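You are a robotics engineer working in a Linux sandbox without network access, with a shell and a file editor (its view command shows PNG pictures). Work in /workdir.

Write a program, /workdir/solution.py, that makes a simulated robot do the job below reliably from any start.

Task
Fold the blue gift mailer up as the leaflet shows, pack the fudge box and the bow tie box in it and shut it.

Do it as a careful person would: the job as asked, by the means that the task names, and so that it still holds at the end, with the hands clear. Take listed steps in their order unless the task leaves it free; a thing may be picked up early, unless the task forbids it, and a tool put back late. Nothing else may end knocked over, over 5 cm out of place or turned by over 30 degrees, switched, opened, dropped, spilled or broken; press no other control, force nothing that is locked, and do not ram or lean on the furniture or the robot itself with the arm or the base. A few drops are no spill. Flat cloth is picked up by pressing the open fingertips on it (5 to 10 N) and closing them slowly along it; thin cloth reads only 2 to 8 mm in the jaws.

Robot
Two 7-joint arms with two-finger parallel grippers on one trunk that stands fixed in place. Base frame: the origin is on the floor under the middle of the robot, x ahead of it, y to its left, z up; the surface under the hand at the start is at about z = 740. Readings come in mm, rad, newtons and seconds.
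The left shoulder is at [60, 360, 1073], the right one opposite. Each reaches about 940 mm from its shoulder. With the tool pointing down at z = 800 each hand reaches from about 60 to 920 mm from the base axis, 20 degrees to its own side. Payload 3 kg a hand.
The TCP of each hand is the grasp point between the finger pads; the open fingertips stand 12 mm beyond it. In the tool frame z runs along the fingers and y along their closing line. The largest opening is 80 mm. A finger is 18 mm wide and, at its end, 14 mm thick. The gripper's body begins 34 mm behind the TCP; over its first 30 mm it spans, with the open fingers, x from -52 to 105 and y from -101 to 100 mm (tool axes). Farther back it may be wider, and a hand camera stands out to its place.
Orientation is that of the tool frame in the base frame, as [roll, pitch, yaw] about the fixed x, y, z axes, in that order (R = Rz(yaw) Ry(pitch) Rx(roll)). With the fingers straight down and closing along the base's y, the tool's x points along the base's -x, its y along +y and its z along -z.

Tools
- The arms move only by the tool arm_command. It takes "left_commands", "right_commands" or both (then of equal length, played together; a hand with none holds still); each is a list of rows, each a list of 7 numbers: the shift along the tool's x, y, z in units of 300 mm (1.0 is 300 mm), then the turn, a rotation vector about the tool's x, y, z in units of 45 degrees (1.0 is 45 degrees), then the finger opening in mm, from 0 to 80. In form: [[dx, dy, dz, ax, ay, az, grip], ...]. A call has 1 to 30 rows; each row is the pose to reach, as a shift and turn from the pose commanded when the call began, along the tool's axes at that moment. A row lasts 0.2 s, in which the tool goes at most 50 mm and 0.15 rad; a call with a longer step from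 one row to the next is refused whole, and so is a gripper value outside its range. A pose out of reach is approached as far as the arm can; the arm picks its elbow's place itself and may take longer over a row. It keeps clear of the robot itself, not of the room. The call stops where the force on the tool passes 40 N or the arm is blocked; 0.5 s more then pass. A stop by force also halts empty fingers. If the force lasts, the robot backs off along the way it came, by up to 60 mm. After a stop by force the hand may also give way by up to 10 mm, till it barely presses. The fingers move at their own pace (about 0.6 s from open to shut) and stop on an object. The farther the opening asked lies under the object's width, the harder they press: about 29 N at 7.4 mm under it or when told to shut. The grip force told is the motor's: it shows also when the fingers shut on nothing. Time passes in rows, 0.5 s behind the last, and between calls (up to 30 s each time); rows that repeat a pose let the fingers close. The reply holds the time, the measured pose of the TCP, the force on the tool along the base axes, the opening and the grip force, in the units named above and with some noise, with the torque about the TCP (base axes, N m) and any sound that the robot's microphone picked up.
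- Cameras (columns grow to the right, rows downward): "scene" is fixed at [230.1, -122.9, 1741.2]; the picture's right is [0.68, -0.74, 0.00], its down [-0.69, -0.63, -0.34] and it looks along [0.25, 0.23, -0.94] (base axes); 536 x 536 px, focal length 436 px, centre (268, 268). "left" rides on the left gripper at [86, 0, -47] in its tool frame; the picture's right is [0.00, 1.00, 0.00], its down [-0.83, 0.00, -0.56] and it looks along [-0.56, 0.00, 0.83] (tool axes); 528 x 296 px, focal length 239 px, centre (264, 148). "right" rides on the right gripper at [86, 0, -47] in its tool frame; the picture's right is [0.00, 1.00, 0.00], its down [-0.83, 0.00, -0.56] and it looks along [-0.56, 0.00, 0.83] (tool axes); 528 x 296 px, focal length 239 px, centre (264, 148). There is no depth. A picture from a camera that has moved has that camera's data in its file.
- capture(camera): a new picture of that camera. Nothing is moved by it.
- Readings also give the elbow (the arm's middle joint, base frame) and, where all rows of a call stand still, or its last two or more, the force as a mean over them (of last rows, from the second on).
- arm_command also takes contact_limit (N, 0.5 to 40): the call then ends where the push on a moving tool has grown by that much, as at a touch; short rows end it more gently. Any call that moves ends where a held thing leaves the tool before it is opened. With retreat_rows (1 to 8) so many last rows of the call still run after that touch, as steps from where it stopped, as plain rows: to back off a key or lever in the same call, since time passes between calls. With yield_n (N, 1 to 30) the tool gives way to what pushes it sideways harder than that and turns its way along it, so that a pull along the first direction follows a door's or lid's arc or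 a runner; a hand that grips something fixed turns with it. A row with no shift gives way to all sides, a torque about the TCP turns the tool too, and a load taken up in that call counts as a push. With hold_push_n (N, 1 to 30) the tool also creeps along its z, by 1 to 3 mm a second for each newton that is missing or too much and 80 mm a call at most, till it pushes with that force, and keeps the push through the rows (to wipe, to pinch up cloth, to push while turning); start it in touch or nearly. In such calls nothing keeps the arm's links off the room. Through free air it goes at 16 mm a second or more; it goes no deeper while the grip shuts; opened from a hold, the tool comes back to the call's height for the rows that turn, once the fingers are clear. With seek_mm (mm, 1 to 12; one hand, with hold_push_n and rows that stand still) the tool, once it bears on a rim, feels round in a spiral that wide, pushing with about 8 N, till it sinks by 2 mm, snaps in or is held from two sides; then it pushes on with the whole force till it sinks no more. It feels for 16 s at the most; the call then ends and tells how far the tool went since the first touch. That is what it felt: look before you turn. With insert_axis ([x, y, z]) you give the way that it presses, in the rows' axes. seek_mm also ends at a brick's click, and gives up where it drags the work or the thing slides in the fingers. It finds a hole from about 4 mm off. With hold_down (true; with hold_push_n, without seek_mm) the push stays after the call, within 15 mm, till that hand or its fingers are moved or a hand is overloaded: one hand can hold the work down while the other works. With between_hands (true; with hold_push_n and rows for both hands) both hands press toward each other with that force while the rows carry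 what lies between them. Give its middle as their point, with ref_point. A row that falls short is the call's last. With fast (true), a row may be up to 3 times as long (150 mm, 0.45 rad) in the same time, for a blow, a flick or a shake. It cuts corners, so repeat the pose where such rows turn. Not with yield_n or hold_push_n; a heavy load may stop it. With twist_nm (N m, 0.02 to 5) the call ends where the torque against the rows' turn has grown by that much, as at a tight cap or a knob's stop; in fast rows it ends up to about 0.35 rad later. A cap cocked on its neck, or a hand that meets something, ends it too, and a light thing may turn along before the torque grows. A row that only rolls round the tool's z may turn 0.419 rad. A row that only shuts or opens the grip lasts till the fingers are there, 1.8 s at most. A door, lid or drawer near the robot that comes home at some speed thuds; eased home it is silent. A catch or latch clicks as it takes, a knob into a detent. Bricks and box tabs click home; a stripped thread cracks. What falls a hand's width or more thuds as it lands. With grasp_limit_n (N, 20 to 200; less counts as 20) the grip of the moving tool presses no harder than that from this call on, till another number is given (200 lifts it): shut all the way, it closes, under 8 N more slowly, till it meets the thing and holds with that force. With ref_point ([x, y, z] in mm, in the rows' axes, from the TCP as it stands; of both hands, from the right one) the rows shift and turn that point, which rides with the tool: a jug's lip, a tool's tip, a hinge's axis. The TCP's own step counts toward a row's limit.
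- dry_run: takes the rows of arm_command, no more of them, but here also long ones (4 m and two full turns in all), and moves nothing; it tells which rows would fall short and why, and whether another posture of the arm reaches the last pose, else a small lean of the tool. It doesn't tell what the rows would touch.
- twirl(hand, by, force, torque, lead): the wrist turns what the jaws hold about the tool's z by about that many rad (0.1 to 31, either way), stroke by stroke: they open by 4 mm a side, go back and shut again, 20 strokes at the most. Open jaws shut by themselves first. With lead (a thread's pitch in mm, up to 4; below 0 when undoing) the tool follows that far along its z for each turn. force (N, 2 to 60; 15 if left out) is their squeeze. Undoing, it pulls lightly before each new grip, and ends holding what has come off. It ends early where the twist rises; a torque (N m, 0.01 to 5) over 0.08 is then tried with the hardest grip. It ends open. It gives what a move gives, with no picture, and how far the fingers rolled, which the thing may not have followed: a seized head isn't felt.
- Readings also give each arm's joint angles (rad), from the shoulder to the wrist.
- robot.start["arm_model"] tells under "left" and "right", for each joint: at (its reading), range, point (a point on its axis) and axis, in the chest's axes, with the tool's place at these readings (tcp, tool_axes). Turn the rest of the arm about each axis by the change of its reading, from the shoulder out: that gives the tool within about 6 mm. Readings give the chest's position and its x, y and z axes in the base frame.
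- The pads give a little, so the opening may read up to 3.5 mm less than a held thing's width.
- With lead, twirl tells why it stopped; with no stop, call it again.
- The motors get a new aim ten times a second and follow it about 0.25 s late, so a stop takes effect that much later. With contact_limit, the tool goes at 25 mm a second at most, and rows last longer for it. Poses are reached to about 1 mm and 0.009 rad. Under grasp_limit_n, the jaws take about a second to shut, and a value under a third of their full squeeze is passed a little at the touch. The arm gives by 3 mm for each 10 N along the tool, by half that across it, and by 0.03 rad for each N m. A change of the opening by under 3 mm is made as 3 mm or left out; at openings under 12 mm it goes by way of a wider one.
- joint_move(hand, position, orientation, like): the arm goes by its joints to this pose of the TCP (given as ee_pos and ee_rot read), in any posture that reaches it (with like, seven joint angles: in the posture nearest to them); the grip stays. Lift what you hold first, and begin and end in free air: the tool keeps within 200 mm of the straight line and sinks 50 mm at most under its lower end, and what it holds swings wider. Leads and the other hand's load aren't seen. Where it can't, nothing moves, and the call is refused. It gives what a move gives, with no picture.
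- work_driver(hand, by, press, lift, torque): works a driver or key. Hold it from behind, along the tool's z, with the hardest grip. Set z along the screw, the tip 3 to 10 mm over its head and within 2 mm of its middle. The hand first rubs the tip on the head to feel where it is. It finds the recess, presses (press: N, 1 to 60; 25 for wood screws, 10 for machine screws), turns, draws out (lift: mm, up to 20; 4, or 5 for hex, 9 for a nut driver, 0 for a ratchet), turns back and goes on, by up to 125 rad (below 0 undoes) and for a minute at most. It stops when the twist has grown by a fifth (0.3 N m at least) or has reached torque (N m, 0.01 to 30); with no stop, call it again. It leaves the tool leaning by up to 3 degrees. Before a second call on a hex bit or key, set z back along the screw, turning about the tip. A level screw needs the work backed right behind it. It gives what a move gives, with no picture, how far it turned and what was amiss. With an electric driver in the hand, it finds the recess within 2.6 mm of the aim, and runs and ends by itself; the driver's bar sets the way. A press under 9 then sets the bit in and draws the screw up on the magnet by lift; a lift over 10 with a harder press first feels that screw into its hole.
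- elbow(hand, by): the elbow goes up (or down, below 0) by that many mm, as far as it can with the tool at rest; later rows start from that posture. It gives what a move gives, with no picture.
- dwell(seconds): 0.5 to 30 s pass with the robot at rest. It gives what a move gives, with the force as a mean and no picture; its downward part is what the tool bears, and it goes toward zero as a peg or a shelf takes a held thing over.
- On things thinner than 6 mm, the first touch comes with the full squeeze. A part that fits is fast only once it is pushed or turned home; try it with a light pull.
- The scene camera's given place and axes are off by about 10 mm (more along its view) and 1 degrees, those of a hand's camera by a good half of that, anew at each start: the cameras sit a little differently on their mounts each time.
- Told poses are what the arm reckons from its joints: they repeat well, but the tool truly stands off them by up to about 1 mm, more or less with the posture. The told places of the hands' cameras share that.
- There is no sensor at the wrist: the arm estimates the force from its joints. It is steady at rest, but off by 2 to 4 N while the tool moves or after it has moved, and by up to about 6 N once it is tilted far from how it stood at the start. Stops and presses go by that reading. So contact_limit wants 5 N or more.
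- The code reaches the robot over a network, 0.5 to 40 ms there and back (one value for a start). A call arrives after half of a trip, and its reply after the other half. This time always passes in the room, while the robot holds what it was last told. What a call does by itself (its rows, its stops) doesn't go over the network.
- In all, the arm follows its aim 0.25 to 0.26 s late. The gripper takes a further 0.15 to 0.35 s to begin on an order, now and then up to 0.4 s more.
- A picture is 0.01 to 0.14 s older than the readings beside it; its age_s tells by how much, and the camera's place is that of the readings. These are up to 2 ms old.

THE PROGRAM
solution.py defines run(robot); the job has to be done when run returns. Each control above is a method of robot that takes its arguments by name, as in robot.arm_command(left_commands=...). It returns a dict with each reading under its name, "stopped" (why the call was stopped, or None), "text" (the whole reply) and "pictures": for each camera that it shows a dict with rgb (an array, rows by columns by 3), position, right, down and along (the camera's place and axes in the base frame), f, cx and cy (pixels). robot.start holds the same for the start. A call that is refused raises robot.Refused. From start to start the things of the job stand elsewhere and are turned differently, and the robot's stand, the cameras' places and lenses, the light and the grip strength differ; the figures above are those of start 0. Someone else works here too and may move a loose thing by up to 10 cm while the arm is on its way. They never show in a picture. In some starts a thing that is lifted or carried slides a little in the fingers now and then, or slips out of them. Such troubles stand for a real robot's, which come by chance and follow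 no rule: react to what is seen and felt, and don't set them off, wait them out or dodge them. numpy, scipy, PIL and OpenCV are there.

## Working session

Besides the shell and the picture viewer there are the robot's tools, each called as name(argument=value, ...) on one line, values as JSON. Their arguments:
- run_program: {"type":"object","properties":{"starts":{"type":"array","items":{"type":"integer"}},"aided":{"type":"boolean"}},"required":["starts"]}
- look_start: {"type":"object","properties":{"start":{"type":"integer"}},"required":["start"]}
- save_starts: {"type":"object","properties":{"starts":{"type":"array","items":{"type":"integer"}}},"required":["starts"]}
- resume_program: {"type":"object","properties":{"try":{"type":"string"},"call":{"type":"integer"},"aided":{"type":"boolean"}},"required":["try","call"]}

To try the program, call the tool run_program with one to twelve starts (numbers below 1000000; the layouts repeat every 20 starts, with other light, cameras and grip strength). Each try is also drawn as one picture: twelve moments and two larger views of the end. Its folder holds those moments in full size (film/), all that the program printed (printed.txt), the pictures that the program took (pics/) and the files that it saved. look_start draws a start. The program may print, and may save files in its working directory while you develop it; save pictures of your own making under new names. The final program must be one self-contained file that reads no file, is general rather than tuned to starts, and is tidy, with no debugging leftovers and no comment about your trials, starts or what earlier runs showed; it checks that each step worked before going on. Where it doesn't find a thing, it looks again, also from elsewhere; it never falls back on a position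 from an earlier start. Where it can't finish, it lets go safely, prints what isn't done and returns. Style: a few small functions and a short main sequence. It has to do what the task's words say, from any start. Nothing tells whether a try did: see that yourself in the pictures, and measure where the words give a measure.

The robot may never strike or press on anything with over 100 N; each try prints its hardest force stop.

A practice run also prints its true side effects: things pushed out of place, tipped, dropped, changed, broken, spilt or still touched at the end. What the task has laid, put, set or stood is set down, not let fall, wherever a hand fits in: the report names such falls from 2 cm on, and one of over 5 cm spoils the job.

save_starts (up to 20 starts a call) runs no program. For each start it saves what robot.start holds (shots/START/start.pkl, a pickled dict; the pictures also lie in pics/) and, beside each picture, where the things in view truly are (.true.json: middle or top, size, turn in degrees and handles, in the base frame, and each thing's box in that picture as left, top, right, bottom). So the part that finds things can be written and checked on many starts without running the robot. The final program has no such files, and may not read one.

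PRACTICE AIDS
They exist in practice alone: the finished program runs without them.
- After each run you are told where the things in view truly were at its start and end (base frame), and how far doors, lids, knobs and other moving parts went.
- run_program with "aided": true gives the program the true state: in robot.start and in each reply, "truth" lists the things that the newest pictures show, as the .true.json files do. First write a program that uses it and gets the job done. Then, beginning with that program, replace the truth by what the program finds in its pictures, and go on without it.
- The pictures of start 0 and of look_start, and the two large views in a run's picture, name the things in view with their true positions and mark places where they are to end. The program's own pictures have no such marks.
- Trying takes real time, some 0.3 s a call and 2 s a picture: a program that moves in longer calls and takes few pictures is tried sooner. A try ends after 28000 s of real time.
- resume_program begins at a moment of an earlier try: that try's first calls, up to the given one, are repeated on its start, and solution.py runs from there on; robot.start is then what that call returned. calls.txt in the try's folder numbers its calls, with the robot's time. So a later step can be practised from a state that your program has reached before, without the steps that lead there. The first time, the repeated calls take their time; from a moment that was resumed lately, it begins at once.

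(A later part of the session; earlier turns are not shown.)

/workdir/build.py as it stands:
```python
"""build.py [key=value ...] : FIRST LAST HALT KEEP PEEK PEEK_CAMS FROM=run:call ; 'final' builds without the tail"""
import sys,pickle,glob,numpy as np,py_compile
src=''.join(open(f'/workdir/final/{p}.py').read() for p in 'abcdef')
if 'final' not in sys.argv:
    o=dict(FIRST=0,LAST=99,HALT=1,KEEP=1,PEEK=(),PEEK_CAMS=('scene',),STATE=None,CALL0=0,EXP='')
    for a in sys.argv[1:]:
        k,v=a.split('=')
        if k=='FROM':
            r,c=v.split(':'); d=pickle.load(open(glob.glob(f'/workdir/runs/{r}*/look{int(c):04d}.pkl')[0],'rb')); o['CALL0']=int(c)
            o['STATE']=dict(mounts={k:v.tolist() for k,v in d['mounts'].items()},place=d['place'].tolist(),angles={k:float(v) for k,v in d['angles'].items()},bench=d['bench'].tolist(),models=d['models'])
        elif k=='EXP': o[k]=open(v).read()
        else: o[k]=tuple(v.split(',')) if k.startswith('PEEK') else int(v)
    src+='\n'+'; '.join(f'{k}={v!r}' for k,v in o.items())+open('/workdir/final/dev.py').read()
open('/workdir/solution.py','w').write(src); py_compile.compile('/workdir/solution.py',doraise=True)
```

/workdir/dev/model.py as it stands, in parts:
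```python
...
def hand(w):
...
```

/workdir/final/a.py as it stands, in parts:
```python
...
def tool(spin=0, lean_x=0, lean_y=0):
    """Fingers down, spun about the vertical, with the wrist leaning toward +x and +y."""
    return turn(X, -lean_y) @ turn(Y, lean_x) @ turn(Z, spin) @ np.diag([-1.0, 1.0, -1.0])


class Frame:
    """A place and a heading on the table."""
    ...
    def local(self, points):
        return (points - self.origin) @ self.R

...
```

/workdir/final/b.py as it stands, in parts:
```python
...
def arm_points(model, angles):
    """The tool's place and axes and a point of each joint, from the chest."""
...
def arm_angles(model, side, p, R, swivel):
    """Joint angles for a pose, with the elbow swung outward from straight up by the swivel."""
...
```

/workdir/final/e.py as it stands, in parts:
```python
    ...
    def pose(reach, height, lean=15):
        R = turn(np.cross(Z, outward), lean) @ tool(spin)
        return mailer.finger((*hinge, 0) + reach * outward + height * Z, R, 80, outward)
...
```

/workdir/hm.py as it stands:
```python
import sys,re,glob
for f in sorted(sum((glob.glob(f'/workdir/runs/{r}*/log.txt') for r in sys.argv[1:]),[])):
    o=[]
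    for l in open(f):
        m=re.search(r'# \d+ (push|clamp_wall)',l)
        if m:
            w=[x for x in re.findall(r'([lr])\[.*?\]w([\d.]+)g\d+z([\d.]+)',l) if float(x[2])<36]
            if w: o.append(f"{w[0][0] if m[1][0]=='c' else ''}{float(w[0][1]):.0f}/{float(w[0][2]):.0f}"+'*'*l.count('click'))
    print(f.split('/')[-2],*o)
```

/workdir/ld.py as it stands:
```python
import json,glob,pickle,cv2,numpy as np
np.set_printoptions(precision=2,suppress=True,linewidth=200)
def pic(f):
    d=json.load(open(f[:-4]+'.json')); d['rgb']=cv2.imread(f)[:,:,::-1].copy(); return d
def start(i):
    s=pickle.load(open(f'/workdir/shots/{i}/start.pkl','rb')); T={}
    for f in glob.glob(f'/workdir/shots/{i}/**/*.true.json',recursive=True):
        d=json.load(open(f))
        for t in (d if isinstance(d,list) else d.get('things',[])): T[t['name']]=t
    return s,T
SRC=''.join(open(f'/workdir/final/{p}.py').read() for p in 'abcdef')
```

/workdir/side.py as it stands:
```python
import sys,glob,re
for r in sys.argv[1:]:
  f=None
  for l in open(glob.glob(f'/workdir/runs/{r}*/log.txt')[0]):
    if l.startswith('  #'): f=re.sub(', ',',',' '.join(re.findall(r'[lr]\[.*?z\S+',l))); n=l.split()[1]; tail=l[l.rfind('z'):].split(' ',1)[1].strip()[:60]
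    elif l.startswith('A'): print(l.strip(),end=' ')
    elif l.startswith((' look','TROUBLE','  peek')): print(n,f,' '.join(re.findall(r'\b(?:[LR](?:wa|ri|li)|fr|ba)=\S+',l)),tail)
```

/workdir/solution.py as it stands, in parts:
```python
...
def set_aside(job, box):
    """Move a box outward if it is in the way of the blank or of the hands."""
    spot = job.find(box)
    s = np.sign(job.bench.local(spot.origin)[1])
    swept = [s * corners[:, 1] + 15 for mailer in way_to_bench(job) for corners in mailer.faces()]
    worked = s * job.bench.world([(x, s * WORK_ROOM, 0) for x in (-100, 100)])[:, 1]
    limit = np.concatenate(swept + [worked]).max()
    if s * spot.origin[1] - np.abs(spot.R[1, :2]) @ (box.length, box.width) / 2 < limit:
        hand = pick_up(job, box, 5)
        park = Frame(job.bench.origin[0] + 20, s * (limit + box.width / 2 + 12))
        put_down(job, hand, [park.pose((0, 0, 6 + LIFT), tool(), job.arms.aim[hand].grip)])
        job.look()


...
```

resume_program(try="099_start35", call=313, aided=true)

```text
start 35: the program ran to its end; ended at 639 s after 91 calls; force stops 0; side effects: post box front is still touched; post box left side is still touched; post box left roll is still touched; picture: runs/100_start35/film.png
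truly, at the start (base frame, mm): blue gift mailer middle [443.0, -29.0, 741.0], turned -111.0 degrees; fudge box middle [507.0, -274.0, 749.0], turned 1.0 degrees; blue gift mailer inside top [447.0, -31.0, 743.0], turned -111.0 degrees; bow tie box middle [479.0, 362.0, 749.0], turned 79.0 degrees; blue gift mailer left inner wall middle [511.0, 153.0, 741.0], turned to 0.0 degrees (shut 90.0, open 0.0); blue gift mailer right lid wing middle [570.0, -189.0, 741.0], turned to 0.0 degrees (shut 90.0, open 0.0); blue gift mailer left wall top middle [499.0, 120.0, 741.0], turned to 0.0 degrees (shut 90.0, open 0.0); blue gift mailer right back ear middle [484.0, -167.0, 741.0], turned to 0.0 degrees (shut 90.0, open 0.0); blue gift mailer left outer wall middle [487.0, 88.0, 741.0], turned to -0.0 degrees (shut 90.0, open 0.0); blue gift mailer left front ear middle [402.0, 109.0, 741.0], turned to -0.0 degrees (shut 90.0, open 0.0); blue gift mailer left back ear middle [564.0, 48.0, 741.0], turned to 0.0 degrees (shut 90.0, open 0.0); blue gift mailer right inner wall middle [375.0, -211.0, 741.0], turned to 0.0 degrees (shut 90.0, open 0.0); blue gift mailer right wall top middle [387.0, -179.0, 741.0], turned to 0.0 degrees (shut 90.0, open 0.0); blue gift mailer lid middle [606.0, -91.0, 741.0], turned to -0.0 degrees (shut 90.0, open 0.0); blue gift mailer tuck flap middle [684.0, -120.0, 741.0], turned to 0.0 degrees (shut 90.0, open 0.0); blue gift mailer right outer wall middle [399.0, -146.0, 741.0], turned to -0.0 degrees (shut 90.0, open 0.0)
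truly, at the end (base frame, mm): blue gift mailer middle [453.0, 1.0, 741.0], turned -89.0 degrees; fudge box middle [463.0, -340.0, 749.0], turned 0.0 degrees; bow tie box middle [479.0, 362.0, 749.0], turned 79.0 degrees; blue gift mailer left inner wall middle [451.0, 87.0, 776.0], turned to 108.9 degrees (shut 90.0, open 0.0); blue gift mailer left outer wall middle [451.0, 94.0, 773.0], turned to 90.3 degrees (shut 90.0, open 0.0); blue gift mailer left front ear middle [419.0, 90.0, 773.0], turned to 89.8 degrees (shut 90.0, open 0.0); blue gift mailer front wall middle [395.0, 0.0, 773.0], turned to 88.0 degrees (shut 90.0, open 0.0); blue gift mailer right front ear middle [422.0, -90.0, 773.0], turned to 89.5 degrees (shut 90.0, open 0.0); blue gift mailer right outer wall middle [454.0, -93.0, 773.0], turned to 89.5 degrees (shut 90.0, open 0.0); blue gift mailer back wall middle [510.0, 2.0, 773.0], turned to 87.8 degrees (shut 90.0, open 0.0); blue gift mailer left lid wing middle [511.0, 107.0, 860.0], turned to 0.1 degrees (shut 90.0, open 0.0); blue gift mailer right lid wing middle [509.0, -102.0, 860.0], turned to 15.0 degrees (shut 90.0, open 0.0); blue gift mailer lid middle [513.0, 2.0, 859.0], turned to 0.6 degrees (shut 90.0, open 0.0); blue gift mailer tuck flap middle [515.0, 2.0, 942.0], turned to 0.7 degrees (shut 90.0, open 0.0)
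truly, parts that move: blue gift mailer left inner wall turns from 90 (shut) to 0 (open) degrees: 0 at the start, 0 to 109.3 on the way, 108.9 at the end; blue gift mailer right lid wing turns from 90 (shut) to 0 (open) degrees: 0 at the start, -3.3 to 68.1 on the way, 15 at the end; blue gift mailer left wall top turns from 90 (shut) to 0 (open) degrees: 0 at the start, -0.4 to 99.1 on the way, 69.5 at the end; blue gift mailer right back ear turns from 90 (shut) to 0 (open) degrees: 0 at the start, -1.1 to 138 on the way, 89.5 at the end; blue gift mailer left outer wall turns from 90 (shut) to 0 (open) degrees: -0 at the start, -0.1 to 90.4 on the way, 90.3 at the end; blue gift mailer left front ear turns from 90 (shut) to 0 (open) degrees: -0 at the start, -1.1 to 147.3 on the way, 89.8 at the end; blue gift mailer left back ear turns from 90 (shut) to 0 (open) degrees: 0 at the start, -3.7 to 140.2 on the way, 89.4 at the end; blue gift mailer right inner wall turns from 90 (shut) to 0 (open) degrees: 0 at the start, 0 to 121.7 on the way, 90.5 at the end
Trouble while trying to fold and lock the left side: the tabs did not click
```

```bash
cd /workdir && sed -i "s/(' look','TROUBLE')/(' look','TROUBLE','  peek')/" side.py && python3 side.py 100 | sed 's/R[a-z]*=[0-9]* *//g; s/fr=[0-9]* //; s/ba=[0-9]* //; s/ r\[[^ ]*//' | tail -11; python3 hm.py 100; python3 build.py FROM=099_start33:593 FIRST=16 KEEP=1 PEEK=pin_rim PEEK_CAMS=scene,right; sed -i 's/^            job.look()$/            pass/' solution.py
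```

```text
352 l[2,2,2]w79.8g0z74.2 Lli=18 Lwa=89 Lri=3 
356 l[-1,1,4]w58.8g1z58.3 Lli=40 Lwa=90 Lri=38 
360 l[1,0,1]w50.1g1z44.7 Lli=41 Lwa=90 Lri=70 
364 l[-1,2,2]w34.2g1z31.1 Lli=42 Lwa=90 Lri=99 
368 l[1,-9,8]w20.7g12z29.8 Lli=63 Lwa=89 Lri=98 
372 l[1,-6,4]w21.0g13z30.2 Lli=63 Lwa=89 Lri=98 
376 l[1,-5,12]w20.4g19z30.1 Lli=66 Lwa=89 Lri=96 
380 l[0,-6,9]w18.5g16z29.1 Lli=78 Lwa=89 Lri=87 
384 l[-2,0,7]w14.6g18z28.1 Lli=98 Lwa=90 Lri=74 
388 l[-1,1,6]w11.5g10z26.2 Lli=108 Lwa=90 Lri=69 
401 l[-1,6,25]w10.9g1z22.0  
100_start35 l20/30 l18/29 l15/28 l12/26 11/22 11/22 11/22 10/22 10/22 10/22 10/22 11/22 10/22 11/22
```

resume_program(try="099_start33", call=593, aided=true)

```text
start 33: the program ran to its end; ended at 1043 s after 39 calls; force stops 0; side effects: none; picture: runs/101_start33/film.png
truly, at the start (base frame, mm): blue gift mailer middle [464.0, -21.0, 741.0], turned -126.0 degrees; fudge box middle [513.0, -327.0, 749.0], turned 113.0 degrees; blue gift mailer inside top [467.0, -23.0, 743.0], turned -126.0 degrees; bow tie box middle [484.0, 348.0, 749.0], turned -133.0 degrees; blue gift mailer left inner wall middle [578.0, 136.0, 741.0], turned to 0.0 degrees (shut 90.0, open 0.0); blue gift mailer left wall top middle [558.0, 109.0, 741.0], turned to 0.0 degrees (shut 90.0, open 0.0); blue gift mailer left front ear middle [462.0, 123.0, 741.0], turned to -0.0 degrees (shut 90.0, open 0.0); blue gift mailer left outer wall middle [538.0, 80.0, 741.0], turned to -0.0 degrees (shut 90.0, open 0.0); blue gift mailer right back ear middle [466.0, -165.0, 741.0], turned to 0.0 degrees (shut 90.0, open 0.0); blue gift mailer right lid wing middle [543.0, -209.0, 741.0], turned to 0.0 degrees (shut 90.0, open 0.0); blue gift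 mailer right wall top middle [370.0, -150.0, 741.0], turned to 0.0 degrees (shut 90.0, open 0.0); blue gift mailer right outer wall middle [390.0, -122.0, 741.0], turned to -0.0 degrees (shut 90.0, open 0.0); blue gift mailer right inner wall middle [350.0, -178.0, 741.0], turned to 0.0 degrees (shut 90.0, open 0.0); blue gift mailer left back ear middle [602.0, 21.0, 741.0], turned to 0.0 degrees (shut 90.0, open 0.0); blue gift mailer back wall middle [535.0, -73.0, 741.0], turned to -0.0 degrees (shut 90.0, open 0.0); blue gift mailer lid middle [605.0, -123.0, 741.0], turned to -0.0 degrees (shut 90.0, open 0.0)
truly, at the end (base frame, mm): blue gift mailer right wall top middle [450.0, -92.0, 805.0], turned to 88.5 degrees (shut 90.0, open 0.0); blue gift mailer left wall top middle [458.0, 89.0, 804.0], turned to 90.6 degrees (shut 90.0, open 0.0); blue gift mailer right lid wing middle [451.0, -83.0, 780.0], turned to 91.7 degrees (shut 90.0, open 0.0); blue gift mailer left lid wing middle [458.0, 80.0, 780.0], turned to 89.9 degrees (shut 90.0, open 0.0); blue gift mailer right outer wall middle [450.0, -95.0, 773.0], turned to 89.6 degrees (shut 90.0, open 0.0); blue gift mailer right inner wall middle [450.0, -88.0, 774.0], turned to 90.8 degrees (shut 90.0, open 0.0); blue gift mailer left outer wall middle [458.0, 92.0, 773.0], turned to 89.6 degrees (shut 90.0, open 0.0); blue gift mailer left inner wall middle [457.0, 85.0, 773.0], turned to 88.7 degrees (shut 90.0, open 0.0); blue gift mailer lid middle [454.0, -2.0, 803.0], turned to 90.2 degrees (shut 90.0, open 0.0); blue gift mailer tuck flap middle [400.0, 1.0, 774.0], turned to 89.4 degrees (shut 90.0, open 0.0); blue gift mailer front wall middle [397.0, 1.0, 773.0], turned to 89.2 degrees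 (shut 90.0, open 0.0); blue gift mailer back wall middle [510.0, -4.0, 773.0], turned to 91.1 degrees (shut 90.0, open 0.0)
truly, parts that move: blue gift mailer left inner wall turns from 90 (shut) to 0 (open) degrees: 0 at the start, 0 to 96.7 on the way, 88.7 at the end; blue gift mailer left wall top turns from 90 (shut) to 0 (open) degrees: 0 at the start, -0.4 to 98.1 on the way, 90.6 at the end; blue gift mailer left front ear turns from 90 (shut) to 0 (open) degrees: -0 at the start, -7 to 147.3 on the way, 89.5 at the end; blue gift mailer left outer wall turns from 90 (shut) to 0 (open) degrees: -0 at the start, -0 to 90.4 on the way, 89.6 at the end; blue gift mailer right back ear turns from 90 (shut) to 0 (open) degrees: 0 at the start, -1.1 to 142.4 on the way, 89.5 at the end; blue gift mailer right lid wing turns from 90 (shut) to 0 (open) degrees: 0 at the start, -4 to 154.8 on the way, 91.7 at the end; blue gift mailer right wall top turns from 90 (shut) to 0 (open) degrees: 0 at the start, -0.3 to 89.8 on the way, 88.5 at the end; blue gift mailer right outer wall turns from 90 (shut) to 0 (open) degrees: -0 at the start, -0 to 93.1 on the way, 89.6 at the end
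done
```

```bash
cd /workdir && grep -B1 "peek" runs/101*/log.txt | grep -v "^--" | cut -c1-60 | paste - - | head -8; python3 lg.py 101 | cut -c1-200
```

```text
  # 595 posture:289<stage:559<pin_rim:591 l[0, 1, 2]w79.4g0z	  peek [454.0, -2.0] -2 t0 ba=91 fr=89 Lbe=90 Lfe=90 Lli=89 
  # 598 posture:291<stage:559<pin_rim:591 l[-2, 2, 3]w79.4g0	  peek [454.0, -2.0] -2 t0 ba=91 fr=89 Lbe=90 Lfe=90 Lli=89 
  # 601 pin_rim:592<shut_lid:1147 l[-3, 1, 3]w69.5g0z95.7 r[	  peek [454.0, -2.0] -2 t0 ba=91 fr=89 Lbe=90 Lfe=90 Lli=89 
  # 604 pin:573<pin_rim:593<shut_lid:1147 l[-3, 0, 3]w69.5g0	  peek [454.0, -2.0] -2 t0 ba=91 fr=89 Lbe=90 Lfe=90 Lli=89 
  # 607 approach:258<pin:575<pin_rim:593 l[-3, 1, 3]w69.5g0z	  peek [454.0, -2.0] -2 t0 ba=91 fr=89 Lbe=90 Lfe=90 Lli=89 
  # 610 pin:577<pin_rim:593<shut_lid:1147 l[-1, 1, 14]w69.5g	  peek [454.0, -2.0] -2 t0 ba=91 fr=89 Lbe=90 Lfe=90 Lli=89 
  # 613 shift:262<bear:275<pin:578 l[-2, -1, 26]w69.5g0z65.4	  peek [454.0, -2.0] -2 t0 ba=91 fr=89 Lbe=90 Lfe=90 Lli=89 
101_start33 bench 16:632 | err [(2.0, 2.4), (0.1, 0.2), (-0.7, -0.5)] misfit 0.01
```

```bash
cd /workdir && P=runs/099_start33/pics; python3 - <<'E'
from PIL import Image
P='/workdir/runs/099_start33/pics/'
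a=[Image.open(P+f).crop((100,40,460,296)) for f in ('632_right.png','642_right.png')]
W=Image.new('RGB',(720,256)); W.paste(a[0],(0,0)); W.paste(a[1],(360,0)); W.resize((1080,384),Image.LANCZOS).save('/tmp/m.png')
E
```

```text
(no output)
```

View /tmp/m.png

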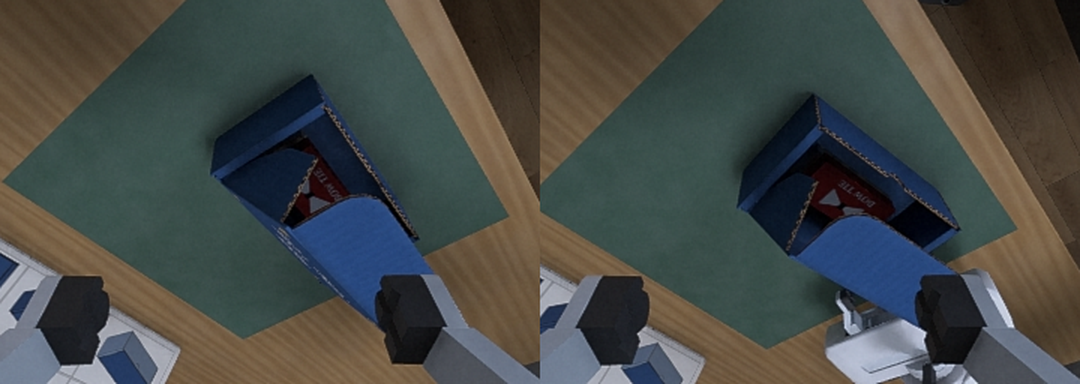

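```bash
cd /workdir && cat fake.py | cut -c1-260
```

```text
"""dry run of all steps on a kinematic stand-in: python errors, reach, floor room"""
import sys
exec(''.join(open(f'/workdir/final/{p}.py').read() for p in 'abcdef'))
import pickle; sys.path.insert(0,'dev'); import model
np.set_printoptions(precision=1,suppress=True,linewidth=200)
S=pickle.load(open('shots/12/start.pkl','rb'))
class Fake:
    class Refused(Exception): pass
    def __init__(s): s.start=S; s.r=dict(S); s.log=[]
    def get(s,h): return np.array(s.r[h+'_ee_pos']),Rotation.from_euler('xyz',s.r[h+'_ee_rot']).as_matrix()
    def put(s,h,p,R,g):
        s.r=dict(s.r); s.r[h+'_ee_pos']=p; s.r[h+'_ee_rot']=Rotation.from_matrix(R).as_euler('xyz'); s.r[h+'_width']=g
    def rec(s): s.log.append({h:(*s.get(h),s.r[h+'_width']) for h in HANDS})
    def arm_command(s,**k):
        st={h:s.get(h) for h in HANDS if h+'_commands' in k}; n=len(k[next(iter(st))+'_commands']); assert 0<n<=30,n
        for i in range(n):
            for h,(p,R) in st.items():
                r=np.array(k[h+'_commands'][i]); a,A=s.get(h); b,B=p+R@r[:3]*300,R@turn(r[3:6],45); assert np.linalg.norm(b-a)<=50 and np.linalg.norm(rotvec(A.T@B))<=.15 and 0<=r[6]<=80
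                s.put(h,b,B,{0:2.9,39:44,44:49}.get(r[6],r[6]))
            s.rec()
        s.r['heard']='click, click' if 'hold_push_n' in k else None; return s.r
    def dwell(s,**k): return s.r
    def joint_move(s,hand,position,orientation,like):
        R=Rotation.from_euler('xyz',orientation).as_matrix(); e=arm_points(S['arm_model'][hand],like)[0]+S['chest position']-position
        if np.linalg.norm(e)>3: print('  ik miss',hand,e)
        s.put(hand,np.array(position),R,s.r[hand+'_width']); return s.r
Arms.bear=lambda *a,**k:None; Job.capture=lambda *a:None; Job.locate=lambda *a:True
Job.find=lambda s,box:Frame(*s.bench.world((0,350*(1 if box is BOW_TIE else -1),0))[:2],40)
def main(place,start=None):
    f=Fake(); job=Job(f); job.bench=Frame(*place); job.mailer=Mailer(start or np.add(place,(20,0,0))); job.look(); print(place,start)
    for st in STEPS[:1 if start else 99]:
        f.log=[]; st.action(job,*st.args); job.mailer=Mailer(place,{**job.mailer.angles,**st.folds}); job.look()
        reach={h:max(np.linalg.norm(l[h][0]-210*l[h][1][:,2]-(60,360*SIDE[h],1073)) for l in f.log) for h in HANDS}; room=0; low=99; hh=[]
        for l in f.log:
            for h in HANDS:
                for n,v in model.hand(l[h][2]).items():
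                    P=job.bench.local(v@l[h][1].T+l[h][0]); room=max([room,*np.abs(P[P[:,2]<26,1])])
                    if n[0]!='f': low=min(low,P[:,2].min())
        if 'hh' in sys.argv:
            for l in f.log[::3]:
                if np.linalg.norm(l['left'][0]-l['right'][0])<330: hh+=[r for r in model.report(l['left'],None,l['right'],8) if '/H.' in r]
        print(f"  {st.name[:28]:28} reach {reach['left']:.0f} {reach['right']:.0f} room {room:.0f} low {low:.0f}",sorted(hh,key=lambda r:int(r.split()[1]))[:2])
if __name__=='__main__':
    main((535,-50,-12)); main((535,-50,-12),(628,-5,-66)); main((425,0,0),(419,-171,32))
    for h in HANDS:
        print(h,[(sp,round(arm_angles(S['arm_model'][h],SIDE[h],np.array([450,330*SIDE[h],-250]),tool(sp),55)[6],1)) for sp in (-120,-60,0,60,120)])
```

```bash
cd /workdir && cat > sw.py <<'E'
"""how far the hand swings toward the mailer when joints go straight from one staging posture to the next"""
from ld import *
import sys; exec(SRC); sys.path.insert(0,'dev'); import model
S=start(12)[0]; h='left'; M=S['arm_model'][h]; C=np.array(S['chest position']); B=Frame(450,0,0)
H=np.vstack(list(model.hand(80).values()))
def q(R,sw): p=B.pose((-20,290,210),R,80); return arm_angles(M,1,p.p-C,p.R,sw)
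P=dict(look=q(tool(-50),55),down=q(tool(),55),rim=q(tool(90,lean_y=75),0),poke=q(tool(90,lean_y=60),0),pin=q(tool(-90,lean_y=23),65))
for a,b in (('look','rim'),('look','poke'),('rim','down'),('poke','down'),('look','pin'),('look','down')):
    o=[]
    for k in np.linspace(0,1,21):
        p,R,_=arm_points(M,P[a]+k*(P[b]-P[a])); Q=B.local(H@R.T+p+C); o.append(Q[Q[:,1].argmin()])
    o=np.array(o); print(a,b,o[o[:,1].argmin()].round(),(P[b]-P[a]).round(1))
E
python3 sw.py
```

```text
look rim [-120.  174.  182.] [ 1.4 -0.9 -1.9 -0.1  2.1  0.3  0.4]
look poke [-119.  168.  173.] [ 1.5 -1.1 -1.9 -0.   2.1  0.1  0.5]
rim down [-105.  172.  191.] [-1.4  0.9  1.9  0.1 -2.1 -0.3  0.5]
poke down [-104.  166.  184.] [-1.5  1.1  1.9  0.  -2.1 -0.1  0.3]
look pin [-78. 200. 322.] [-0.1  0.2 -0.1  0.1  0.1 -0.2 -0.9]
look down [-20. 183. 322.] [-0.   0.   0.   0.   0.   0.   0.9]
```

```bash
cd /workdir && wc -l final/*.py && cat final/e.py
```

```text
  152 final/a.py
  158 final/b.py
  173 final/c.py
  270 final/d.py
   73 final/dev.py
  286 final/e.py
  202 final/f.py
 1314 total
# ---------------------------------------------------------------- front and back walls

def pad_poses(mailer, hinge, outward, spin=0):
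    """Poses of the open hand by its outer pad's distance from a hinge, its height and its lean."""
    def pose(reach, height, lean=15):
        R = turn(np.cross(Z, outward), lean) @ tool(spin)
        return mailer.finger((*hinge, 0) + reach * outward + height * Z, R, 80, outward)
    return pose


def on_face(radius, angle, lean=15):
    """Where the pad's end is when it lies on the outer face of a panel at that angle."""
    cos, sin = cs(angle)
    return radius * cos + HALF_CARD * sin, radius * sin + HALF_CARD * (1 - cos), lean


def under_edge(length, angle, depth, lean=15):
    """Where the pad's end is when a panel's edge rides that far up the leaning pad."""
    if angle > 90 - lean:
        return on_face(length - depth, angle, lean)
    (reach, height, _), (cos, sin) = on_face(length, angle), cs(lean)
    return reach - depth * sin, max(height - depth * cos, 14 * sin + 2), lean


def on_wing(mailer, wing=68, lid=0, back=0, front=0, radius=24, grip=0):
    """The pose that pinches the right wing with the hinges at those angles."""
    cos, sin = cs(wing)
    pose = mailer.pose((186, -LID_Y - radius * cos, HALF_CARD + radius * sin), tool(0, 33, wing - 90), grip)
    for hinge_x, angle in ((FLOOR_X + WALL, lid), (FLOOR_X, back), (-FLOOR_X, front)):
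        pose = mailer.swung(pose, hinge_x, -angle)
    return pose


def take_wing(job):
    """Lift the right wing off the table by friction on its edge, stand it up and pinch it."""
    arms, mailer = job.arms, job.mailer
    pad = pad_poses(mailer, (186, -LID_Y), -Y)
    job.stage('right', x=100)
    pin_from_left(job, 186, 70, 60, 22)
    arms.approach('right', [pad(WING + 8, 90, 3.5), pad(WING + 8, 12, 3.5)])
    arms.go('right', [pad(WING + 8, -2, 3.5)], speed=3)
    table = (arms.pose('right').p - pad(WING + 8, 1, 3.5).p)[2]
    edge = [pad((WING - 6.5) * cos, table + (WING - 2.9) * sin, 3.5) for cos, sin in map(cs, range(0, 46, 3))]
    arms.go('right', [pad(WING + 8, table, 3.5), edge[0]], speed=2)
    arms.go('right', edge[1:], speed=6, hold=8)
    arms.go('right', edge[-3:-7:-2] + [pad(WING + 8, 24, 3.5)], speed=8)
    arms.go('right', [pad(WING + 6, 5)] + [pad(*under_edge(WING, a, 12)) for a in np.linspace(20, 68, 8)], speed=6)
    reach, height, _ = on_face(24, 68)
    arms.go('right', [mailer.finger((186, -LID_Y - reach, height), tool(0, 33, -22), grip, -Y)
                      for grip in (80, 60, 40, 25, 14, 6)] + [on_wing(mailer)], speed=8, rate=0.1)
    pinch(job, 'right')
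    arms.let_go('left', back=140)


def crease_walls(job):
    """Crease both walls' hinges with the wing as a handle, so that their edges stand off the table."""
    arms, mailer = job.arms, job.mailer
    take_wing(job)
    pin(job, 'left', (-82, 35, 3), tool(0, -12), 76, 18)
    arms.go('right', [on_wing(mailer, front=a, back=min(0.45 * a, 7), lid=min(0.25 * a, 3))
                      for a in range(3, 40, 3)], speed=15, hold=10)
    arms.go('right', [on_wing(mailer, front=a) for a in (35, 30, 25, 20)], speed=20)
    arms.let_go('left', back=50)
    arms.go('right', [on_wing(mailer, front=a) for a in (12, 8, 4, 0)], speed=15)
    pin(job, 'left', (15, 40, 3), tool(), 76, 14, edge=0, above=57)
    arms.go('right', [on_wing(mailer, back=a, lid=min(0.4 * a, 6)) for a in range(4, 57, 4)], speed=12)
    arms.go('right', [on_wing(mailer, a, 6, 56) for a in range(62, -7, -6)], speed=12, rate=0.1)
    arms.wait(3)
    arms.go('right', [on_wing(mailer, 5, back=a) for a in (50, 44, 38)], speed=20)
    arms.grip('right', 30)
    arms.go('right', [on_wing(mailer, 5, back=38, radius=75, grip=30)], speed=20)
    arms.shift('right', mailer.R @ (-30, -60, 100))
    job.stage('right', x=100)
    arms.let_go('left')


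def raise_back(job):
    """Lift the flap's edge and swing the back wall far over, with the lid as its lever."""
    pin_from_left(job, 0, 178, 76, 16)
    arms, length = job.arms, WALL + LID + FLAP
    pad = pad_poses(job.look(['right']), (FLOOR_X, 10), X, 90)
    arms.approach('right', [pad(length - 10, 190), pad(length - 10, 80)])
    arms.go('right', [pad(*under_edge(length, a, 18)) for a in range(27, 76, 3)], speed=15)
    arms.go('right', [pad(*on_face(210, a, np.interp(a, (75, 120), (15, 0)))) for a in [*range(80, 145, 4), 147]],
            speed=20)
    arms.wait(SET_SECONDS)
    arms.shift('right', 170 * Z)
    job.release('left')


def raise_front(job):
    """Get the fingers' flanks under the front wall's edge and push it far over."""
    pin_from_left(job, 0, 178, 76, 16)
    arms, mailer = job.arms, job.mailer

    def flank(reach, height, lean=15):
        return mailer.pose((-FLOOR_X - reach, 0, max(height, 6.7)), tool(0, -lean), 40, (-9, 0, 0))

    arms.go('right', [flank(WALL + 8, 150)])
    arms.bend_wrist('right')
    arms.approach('right', [flank(WALL + 8, 26)])
    arms.go('right', [flank(WALL + 4, 7)], speed=5)
    arms.go('right', [flank(*under_edge(WALL, a, 10)) for a in np.linspace(14, 75, 10)]
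            + [flank(*on_face(52, a)) for a in range(90, 141, 10)], speed=7)
    arms.go('right', [flank(*on_face(52, 144))], speed=3)
    arms.wait(SET_SECONDS)
    arms.go('right', [flank(*on_face(52, a)) for a in (125, 100, 80)] + [flank(28, 55), flank(38, 130)], speed=25)
    job.release('left')


# ---------------------------------------------------------------- ears

def poker(job, hand):
    """Turn a hand to reach in from its side, and give the pose that puts its far finger at a point."""
    R = tool(90 * SIDE[hand], lean_y=60 * SIDE[hand])
    job.stage(hand, R, 0)
    return lambda x, y, z, grip=80: job.mailer.finger((x, y * SIDE[hand], z), R, grip, X, 6, 6)


def behind_tab(angle, radius):
    """The middle of a finger behind an ear or wing: how far inward of its panel, and out from its hinge."""
    cos, sin = cs(angle)
    return radius * sin - 9.5 * cos, radius * cos + 9.5 * sin


def fold_ears(job, hand):
    """Push in the front ear and then the back ear on one side."""
    hold_front(job, OTHER[hand], 83)
    job.look([hand])
    arms, poke = job.arms, poker(job, hand)

    def ear(end, angle, radius, z, grip=80):
        (inward, out), (cos, sin) = behind_tab(angle, radius), cs(82.5)
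        return poke(end * (FLOOR_X + (z * cos - inward) / sin), EAR_Y + out, z, grip)

    def back_ear(angle, grip=4):
        return ear(1, angle, np.interp(angle, (50, 120), (38, 28)), 26, grip)

    arms.approach(hand, [poke(-82, 185, 70), poke(-82, 128, 28)], speed=25)
    arms.go(hand, [ear(-1, a, np.interp(a, (60, 130), (38, 28)), 28) for a in [*range(0, 141, 10), 145]], speed=8)
    arms.wait(SET_SECONDS)
    arms.go(hand, [ear(-1, a, 30, 28) for a in (110, 80)]
            + [poke(-30, 165, 40), poke(88, 165, 40), poke(88, 128, 26)], speed=25)
    arms.go(hand, [back_ear(a, np.interp(a, (20, 90), (80, 34))) for a in range(0, 91, 10)]
            + [back_ear(100, grip) for grip in (26, 18, 10, 4)], speed=6, hold=2)
    arms.go(hand, [back_ear(a) for a in (110, 120, 130, 140, 147)], speed=8)
    arms.wait(SET_SECONDS)
    arms.go(hand, [back_ear(110), back_ear(80), poke(20, 170, 50, 4)], speed=30)
    job.stage(hand)
    job.release(OTHER[hand], 40)


def straighten_back(job):
    """Push the back wall, which folding its ears has leaned out, forward again by the flap."""
    hold_front(job, 'left', 81)
    mailer = job.look(['right'])

    def flank(angle, radius=210):
        reach, height, _ = on_face(radius, angle)
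        return mailer.pose((FLOOR_X + reach, -40, height), tool(), 40, (9, 0, 0))

    start = min(mailer.angles['back'] - 8, 62)
    job.arms.approach('right', [mailer.pose((170, -170, 260), tool(), 40), flank(start, 250), flank(start)], 45)
    job.arms.go('right', [flank(a) for a in (66, 76, 86, 70)], speed=25)
    job.arms.go('right', [flank(68, 270)])
    job.release('left', 40)


# ---------------------------------------------------------------- side walls

def crease_sides(job):
    """Squeeze both side edges between the hands and lift them, so that they stand off the table."""
    pads = {hand: pad_poses(job.mailer, (0, (BLANK_Y - 60) * s), s * Y) for hand, s in SIDE.items()}

    def both(path, **pace):
        job.arms.move({hand: [pad(*spot, 3.5) for spot in path] for hand, pad in pads.items()}, **pace)

    for hand in HANDS:
        job.stage(hand)
    both([(68, 70), (68, 10)], speed=25)
    job.arms.sync(*HANDS)
    both([(68, 0)], speed=4)
    both([(58, -0.5)], speed=2)
    both([(60 * cos + 1.2 * sin - 2, 60 * sin) for cos, sin in map(cs, range(3, 49, 3))], speed=4, hold=8)
    both([(68, 45), (68, 90)], speed=15)


def raise_side(job, hand):
    """Reach deep under a side's edge and swing its three panels up, till the outer wall stays half up."""
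    arms, mailer = job.arms, job.look([hand])
    for end in (106, 114, 122):
        pad = pad_poses(mailer, (-12, FLOOR_Y * SIDE[hand]), SIDE[hand] * Y)
        job.stage(hand)
        arms.go(hand, [pad(145, 90, 28)])
        arms.approach(hand, [pad(138, 9, 28)], speed=15)
        arms.go(hand, [pad(112, 9, 28)] + [pad(*on_face(95, a, 28)) for a in np.linspace(13, end, 14)], speed=10)
        arms.wait(2)
        arms.go(hand, [pad(95, 105, 28), pad(110, 150)])
        mailer = job.look([hand], {f'{hand} wall': 50, f'{hand} rim': 5, f'{hand} liner': 16})
        if mailer.angles[f'{hand} wall'] > 40:
            return
    raise Stuck('the side wall does not stay up')


ROLL_X = -18
CLAMP = 6.7                     # the opening that clamps a double wall
ROLL_WAY = np.array([(190, 85, 240, 56), (140, 112, 196, 62), (88, 118, 138, 48), (62, 104, 108, 40),
                     (50, 88, 96, 42), (45, 62, 95.5, 36), (56, 40, 95.5, 28),
                     (74, 33, 95.5, 26)])       # y and z of the inner finger, then of the outer


def straddle(mailer, s, inner_y, inner_z, outer_y, outer_z):
    """The pose with one finger on the liner and the other behind the outer wall."""
    grip = np.sqrt((outer_y - inner_y) ** 2 + (inner_z - outer_z) ** 2 - 36) - 6
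    lean = np.degrees(np.arctan2(inner_z - outer_z, outer_y - inner_y) - np.arctan2(6, grip + 6))
    return mailer.finger((ROLL_X, s * inner_y, inner_z), tool(lean_y=s * lean), min(grip, 80), -s * Y, 6, 6)


def roll_liner(job, hand, midway=None):
    """Curl the liner over the ears into the tray and clamp the double wall."""
    arms, mailer, s = job.arms, job.mailer, SIDE[hand]
    way = [straddle(mailer, s, *spot) for a, b in zip(ROLL_WAY, ROLL_WAY[1:]) for spot in np.linspace(a, b, 4)[1:]]
    job.stage(hand)
    arms.clicks = 0
    arms.approach(hand, [straddle(mailer, s, *ROLL_WAY[0] + (0, up, 0, up)) for up in (65, 0)])
    arms.go(hand, way[:6], speed=15, rate=0.08)
    arms.go(hand, way[6:12], speed=8, rate=0.08)
    if midway:
        midway()
    for leg in (way[12:15], way[15:18], way[18:]):
        arms.go(hand, leg, speed=8, rate=0.08)
    arms.go(hand, [mailer.pose((ROLL_X, 88.5 * s, 28), tool(), 15)], speed=3, hold=2)
    clamp_wall(job, hand)


def clamp_wall(job, hand):
    """Shut the fingers on the double wall; rolling them outward lifts tabs that drag on the floor."""
    def clamp(lean):
        return job.mailer.pose((ROLL_X, EAR_Y * SIDE[hand], 25), tool(lean_y=lean * SIDE[hand]), CLAMP)

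    job.arms.go(hand, [clamp(0)], speed=3, hold=3)
    for _ in range(3):
        if job.arms.pose(hand).grip > 11.5:
            job.arms.go(hand, [clamp(12), clamp(0)], rate=0.03, hold=1)


def press_home(job, hand):
    """Bear on the rim till both tabs click: clamping brings them over their slots, easing lets them sink."""
    arms = job.arms
    for _ in range(5):
        arms.push(hand, 26, CLAMP, [0] * 6 + [1, 2, 3, 2, 1, 0, -1, -2, -3, -2, -1, 0, 0])
        arms.push(hand, 26, CLAMP + 3.5, [0] * 8)
        if arms.clicks >= 2:
            break
    if not arms.clicks:
        raise Stuck('the tabs did not click')
    arms.push(hand, 24, 20, [0] * 8)
    job.release(hand)
    job.release(OTHER[hand], 40)


def swing_held(job, hand, hinge_x, angle):
    """Swing the wall that a hand holds about its hinge."""
    start = job.arms.aim[hand]
    job.arms.go(hand, [job.mailer.swung(start, hinge_x, a) for a in np.linspace(0, angle, 7)[1:]], speed=12)


def fold_first_side(job):
    """The ears only fit under the rim with both walls upright, so the left hand rights each in turn."""
    back = job.mailer.angles['back'] + 0.7 * job.mailer.angles['lid']
    hold_flap(job, 'left', back)
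    raise_side(job, 'right')
    roll_liner(job, 'right', lambda: swing_held(job, 'left', FLOOR_X, back - 93))
    drop_flap(job, 'left')
    hold_front(job, 'left', 81)
    swing_held(job, 'left', -FLOOR_X, 7.5)
    press_home(job, 'right')


def fold_second_side(job):
    hold_front(job, 'right', 88)
    raise_side(job, 'left')
    roll_liner(job, 'left')
    press_home(job, 'left')
```

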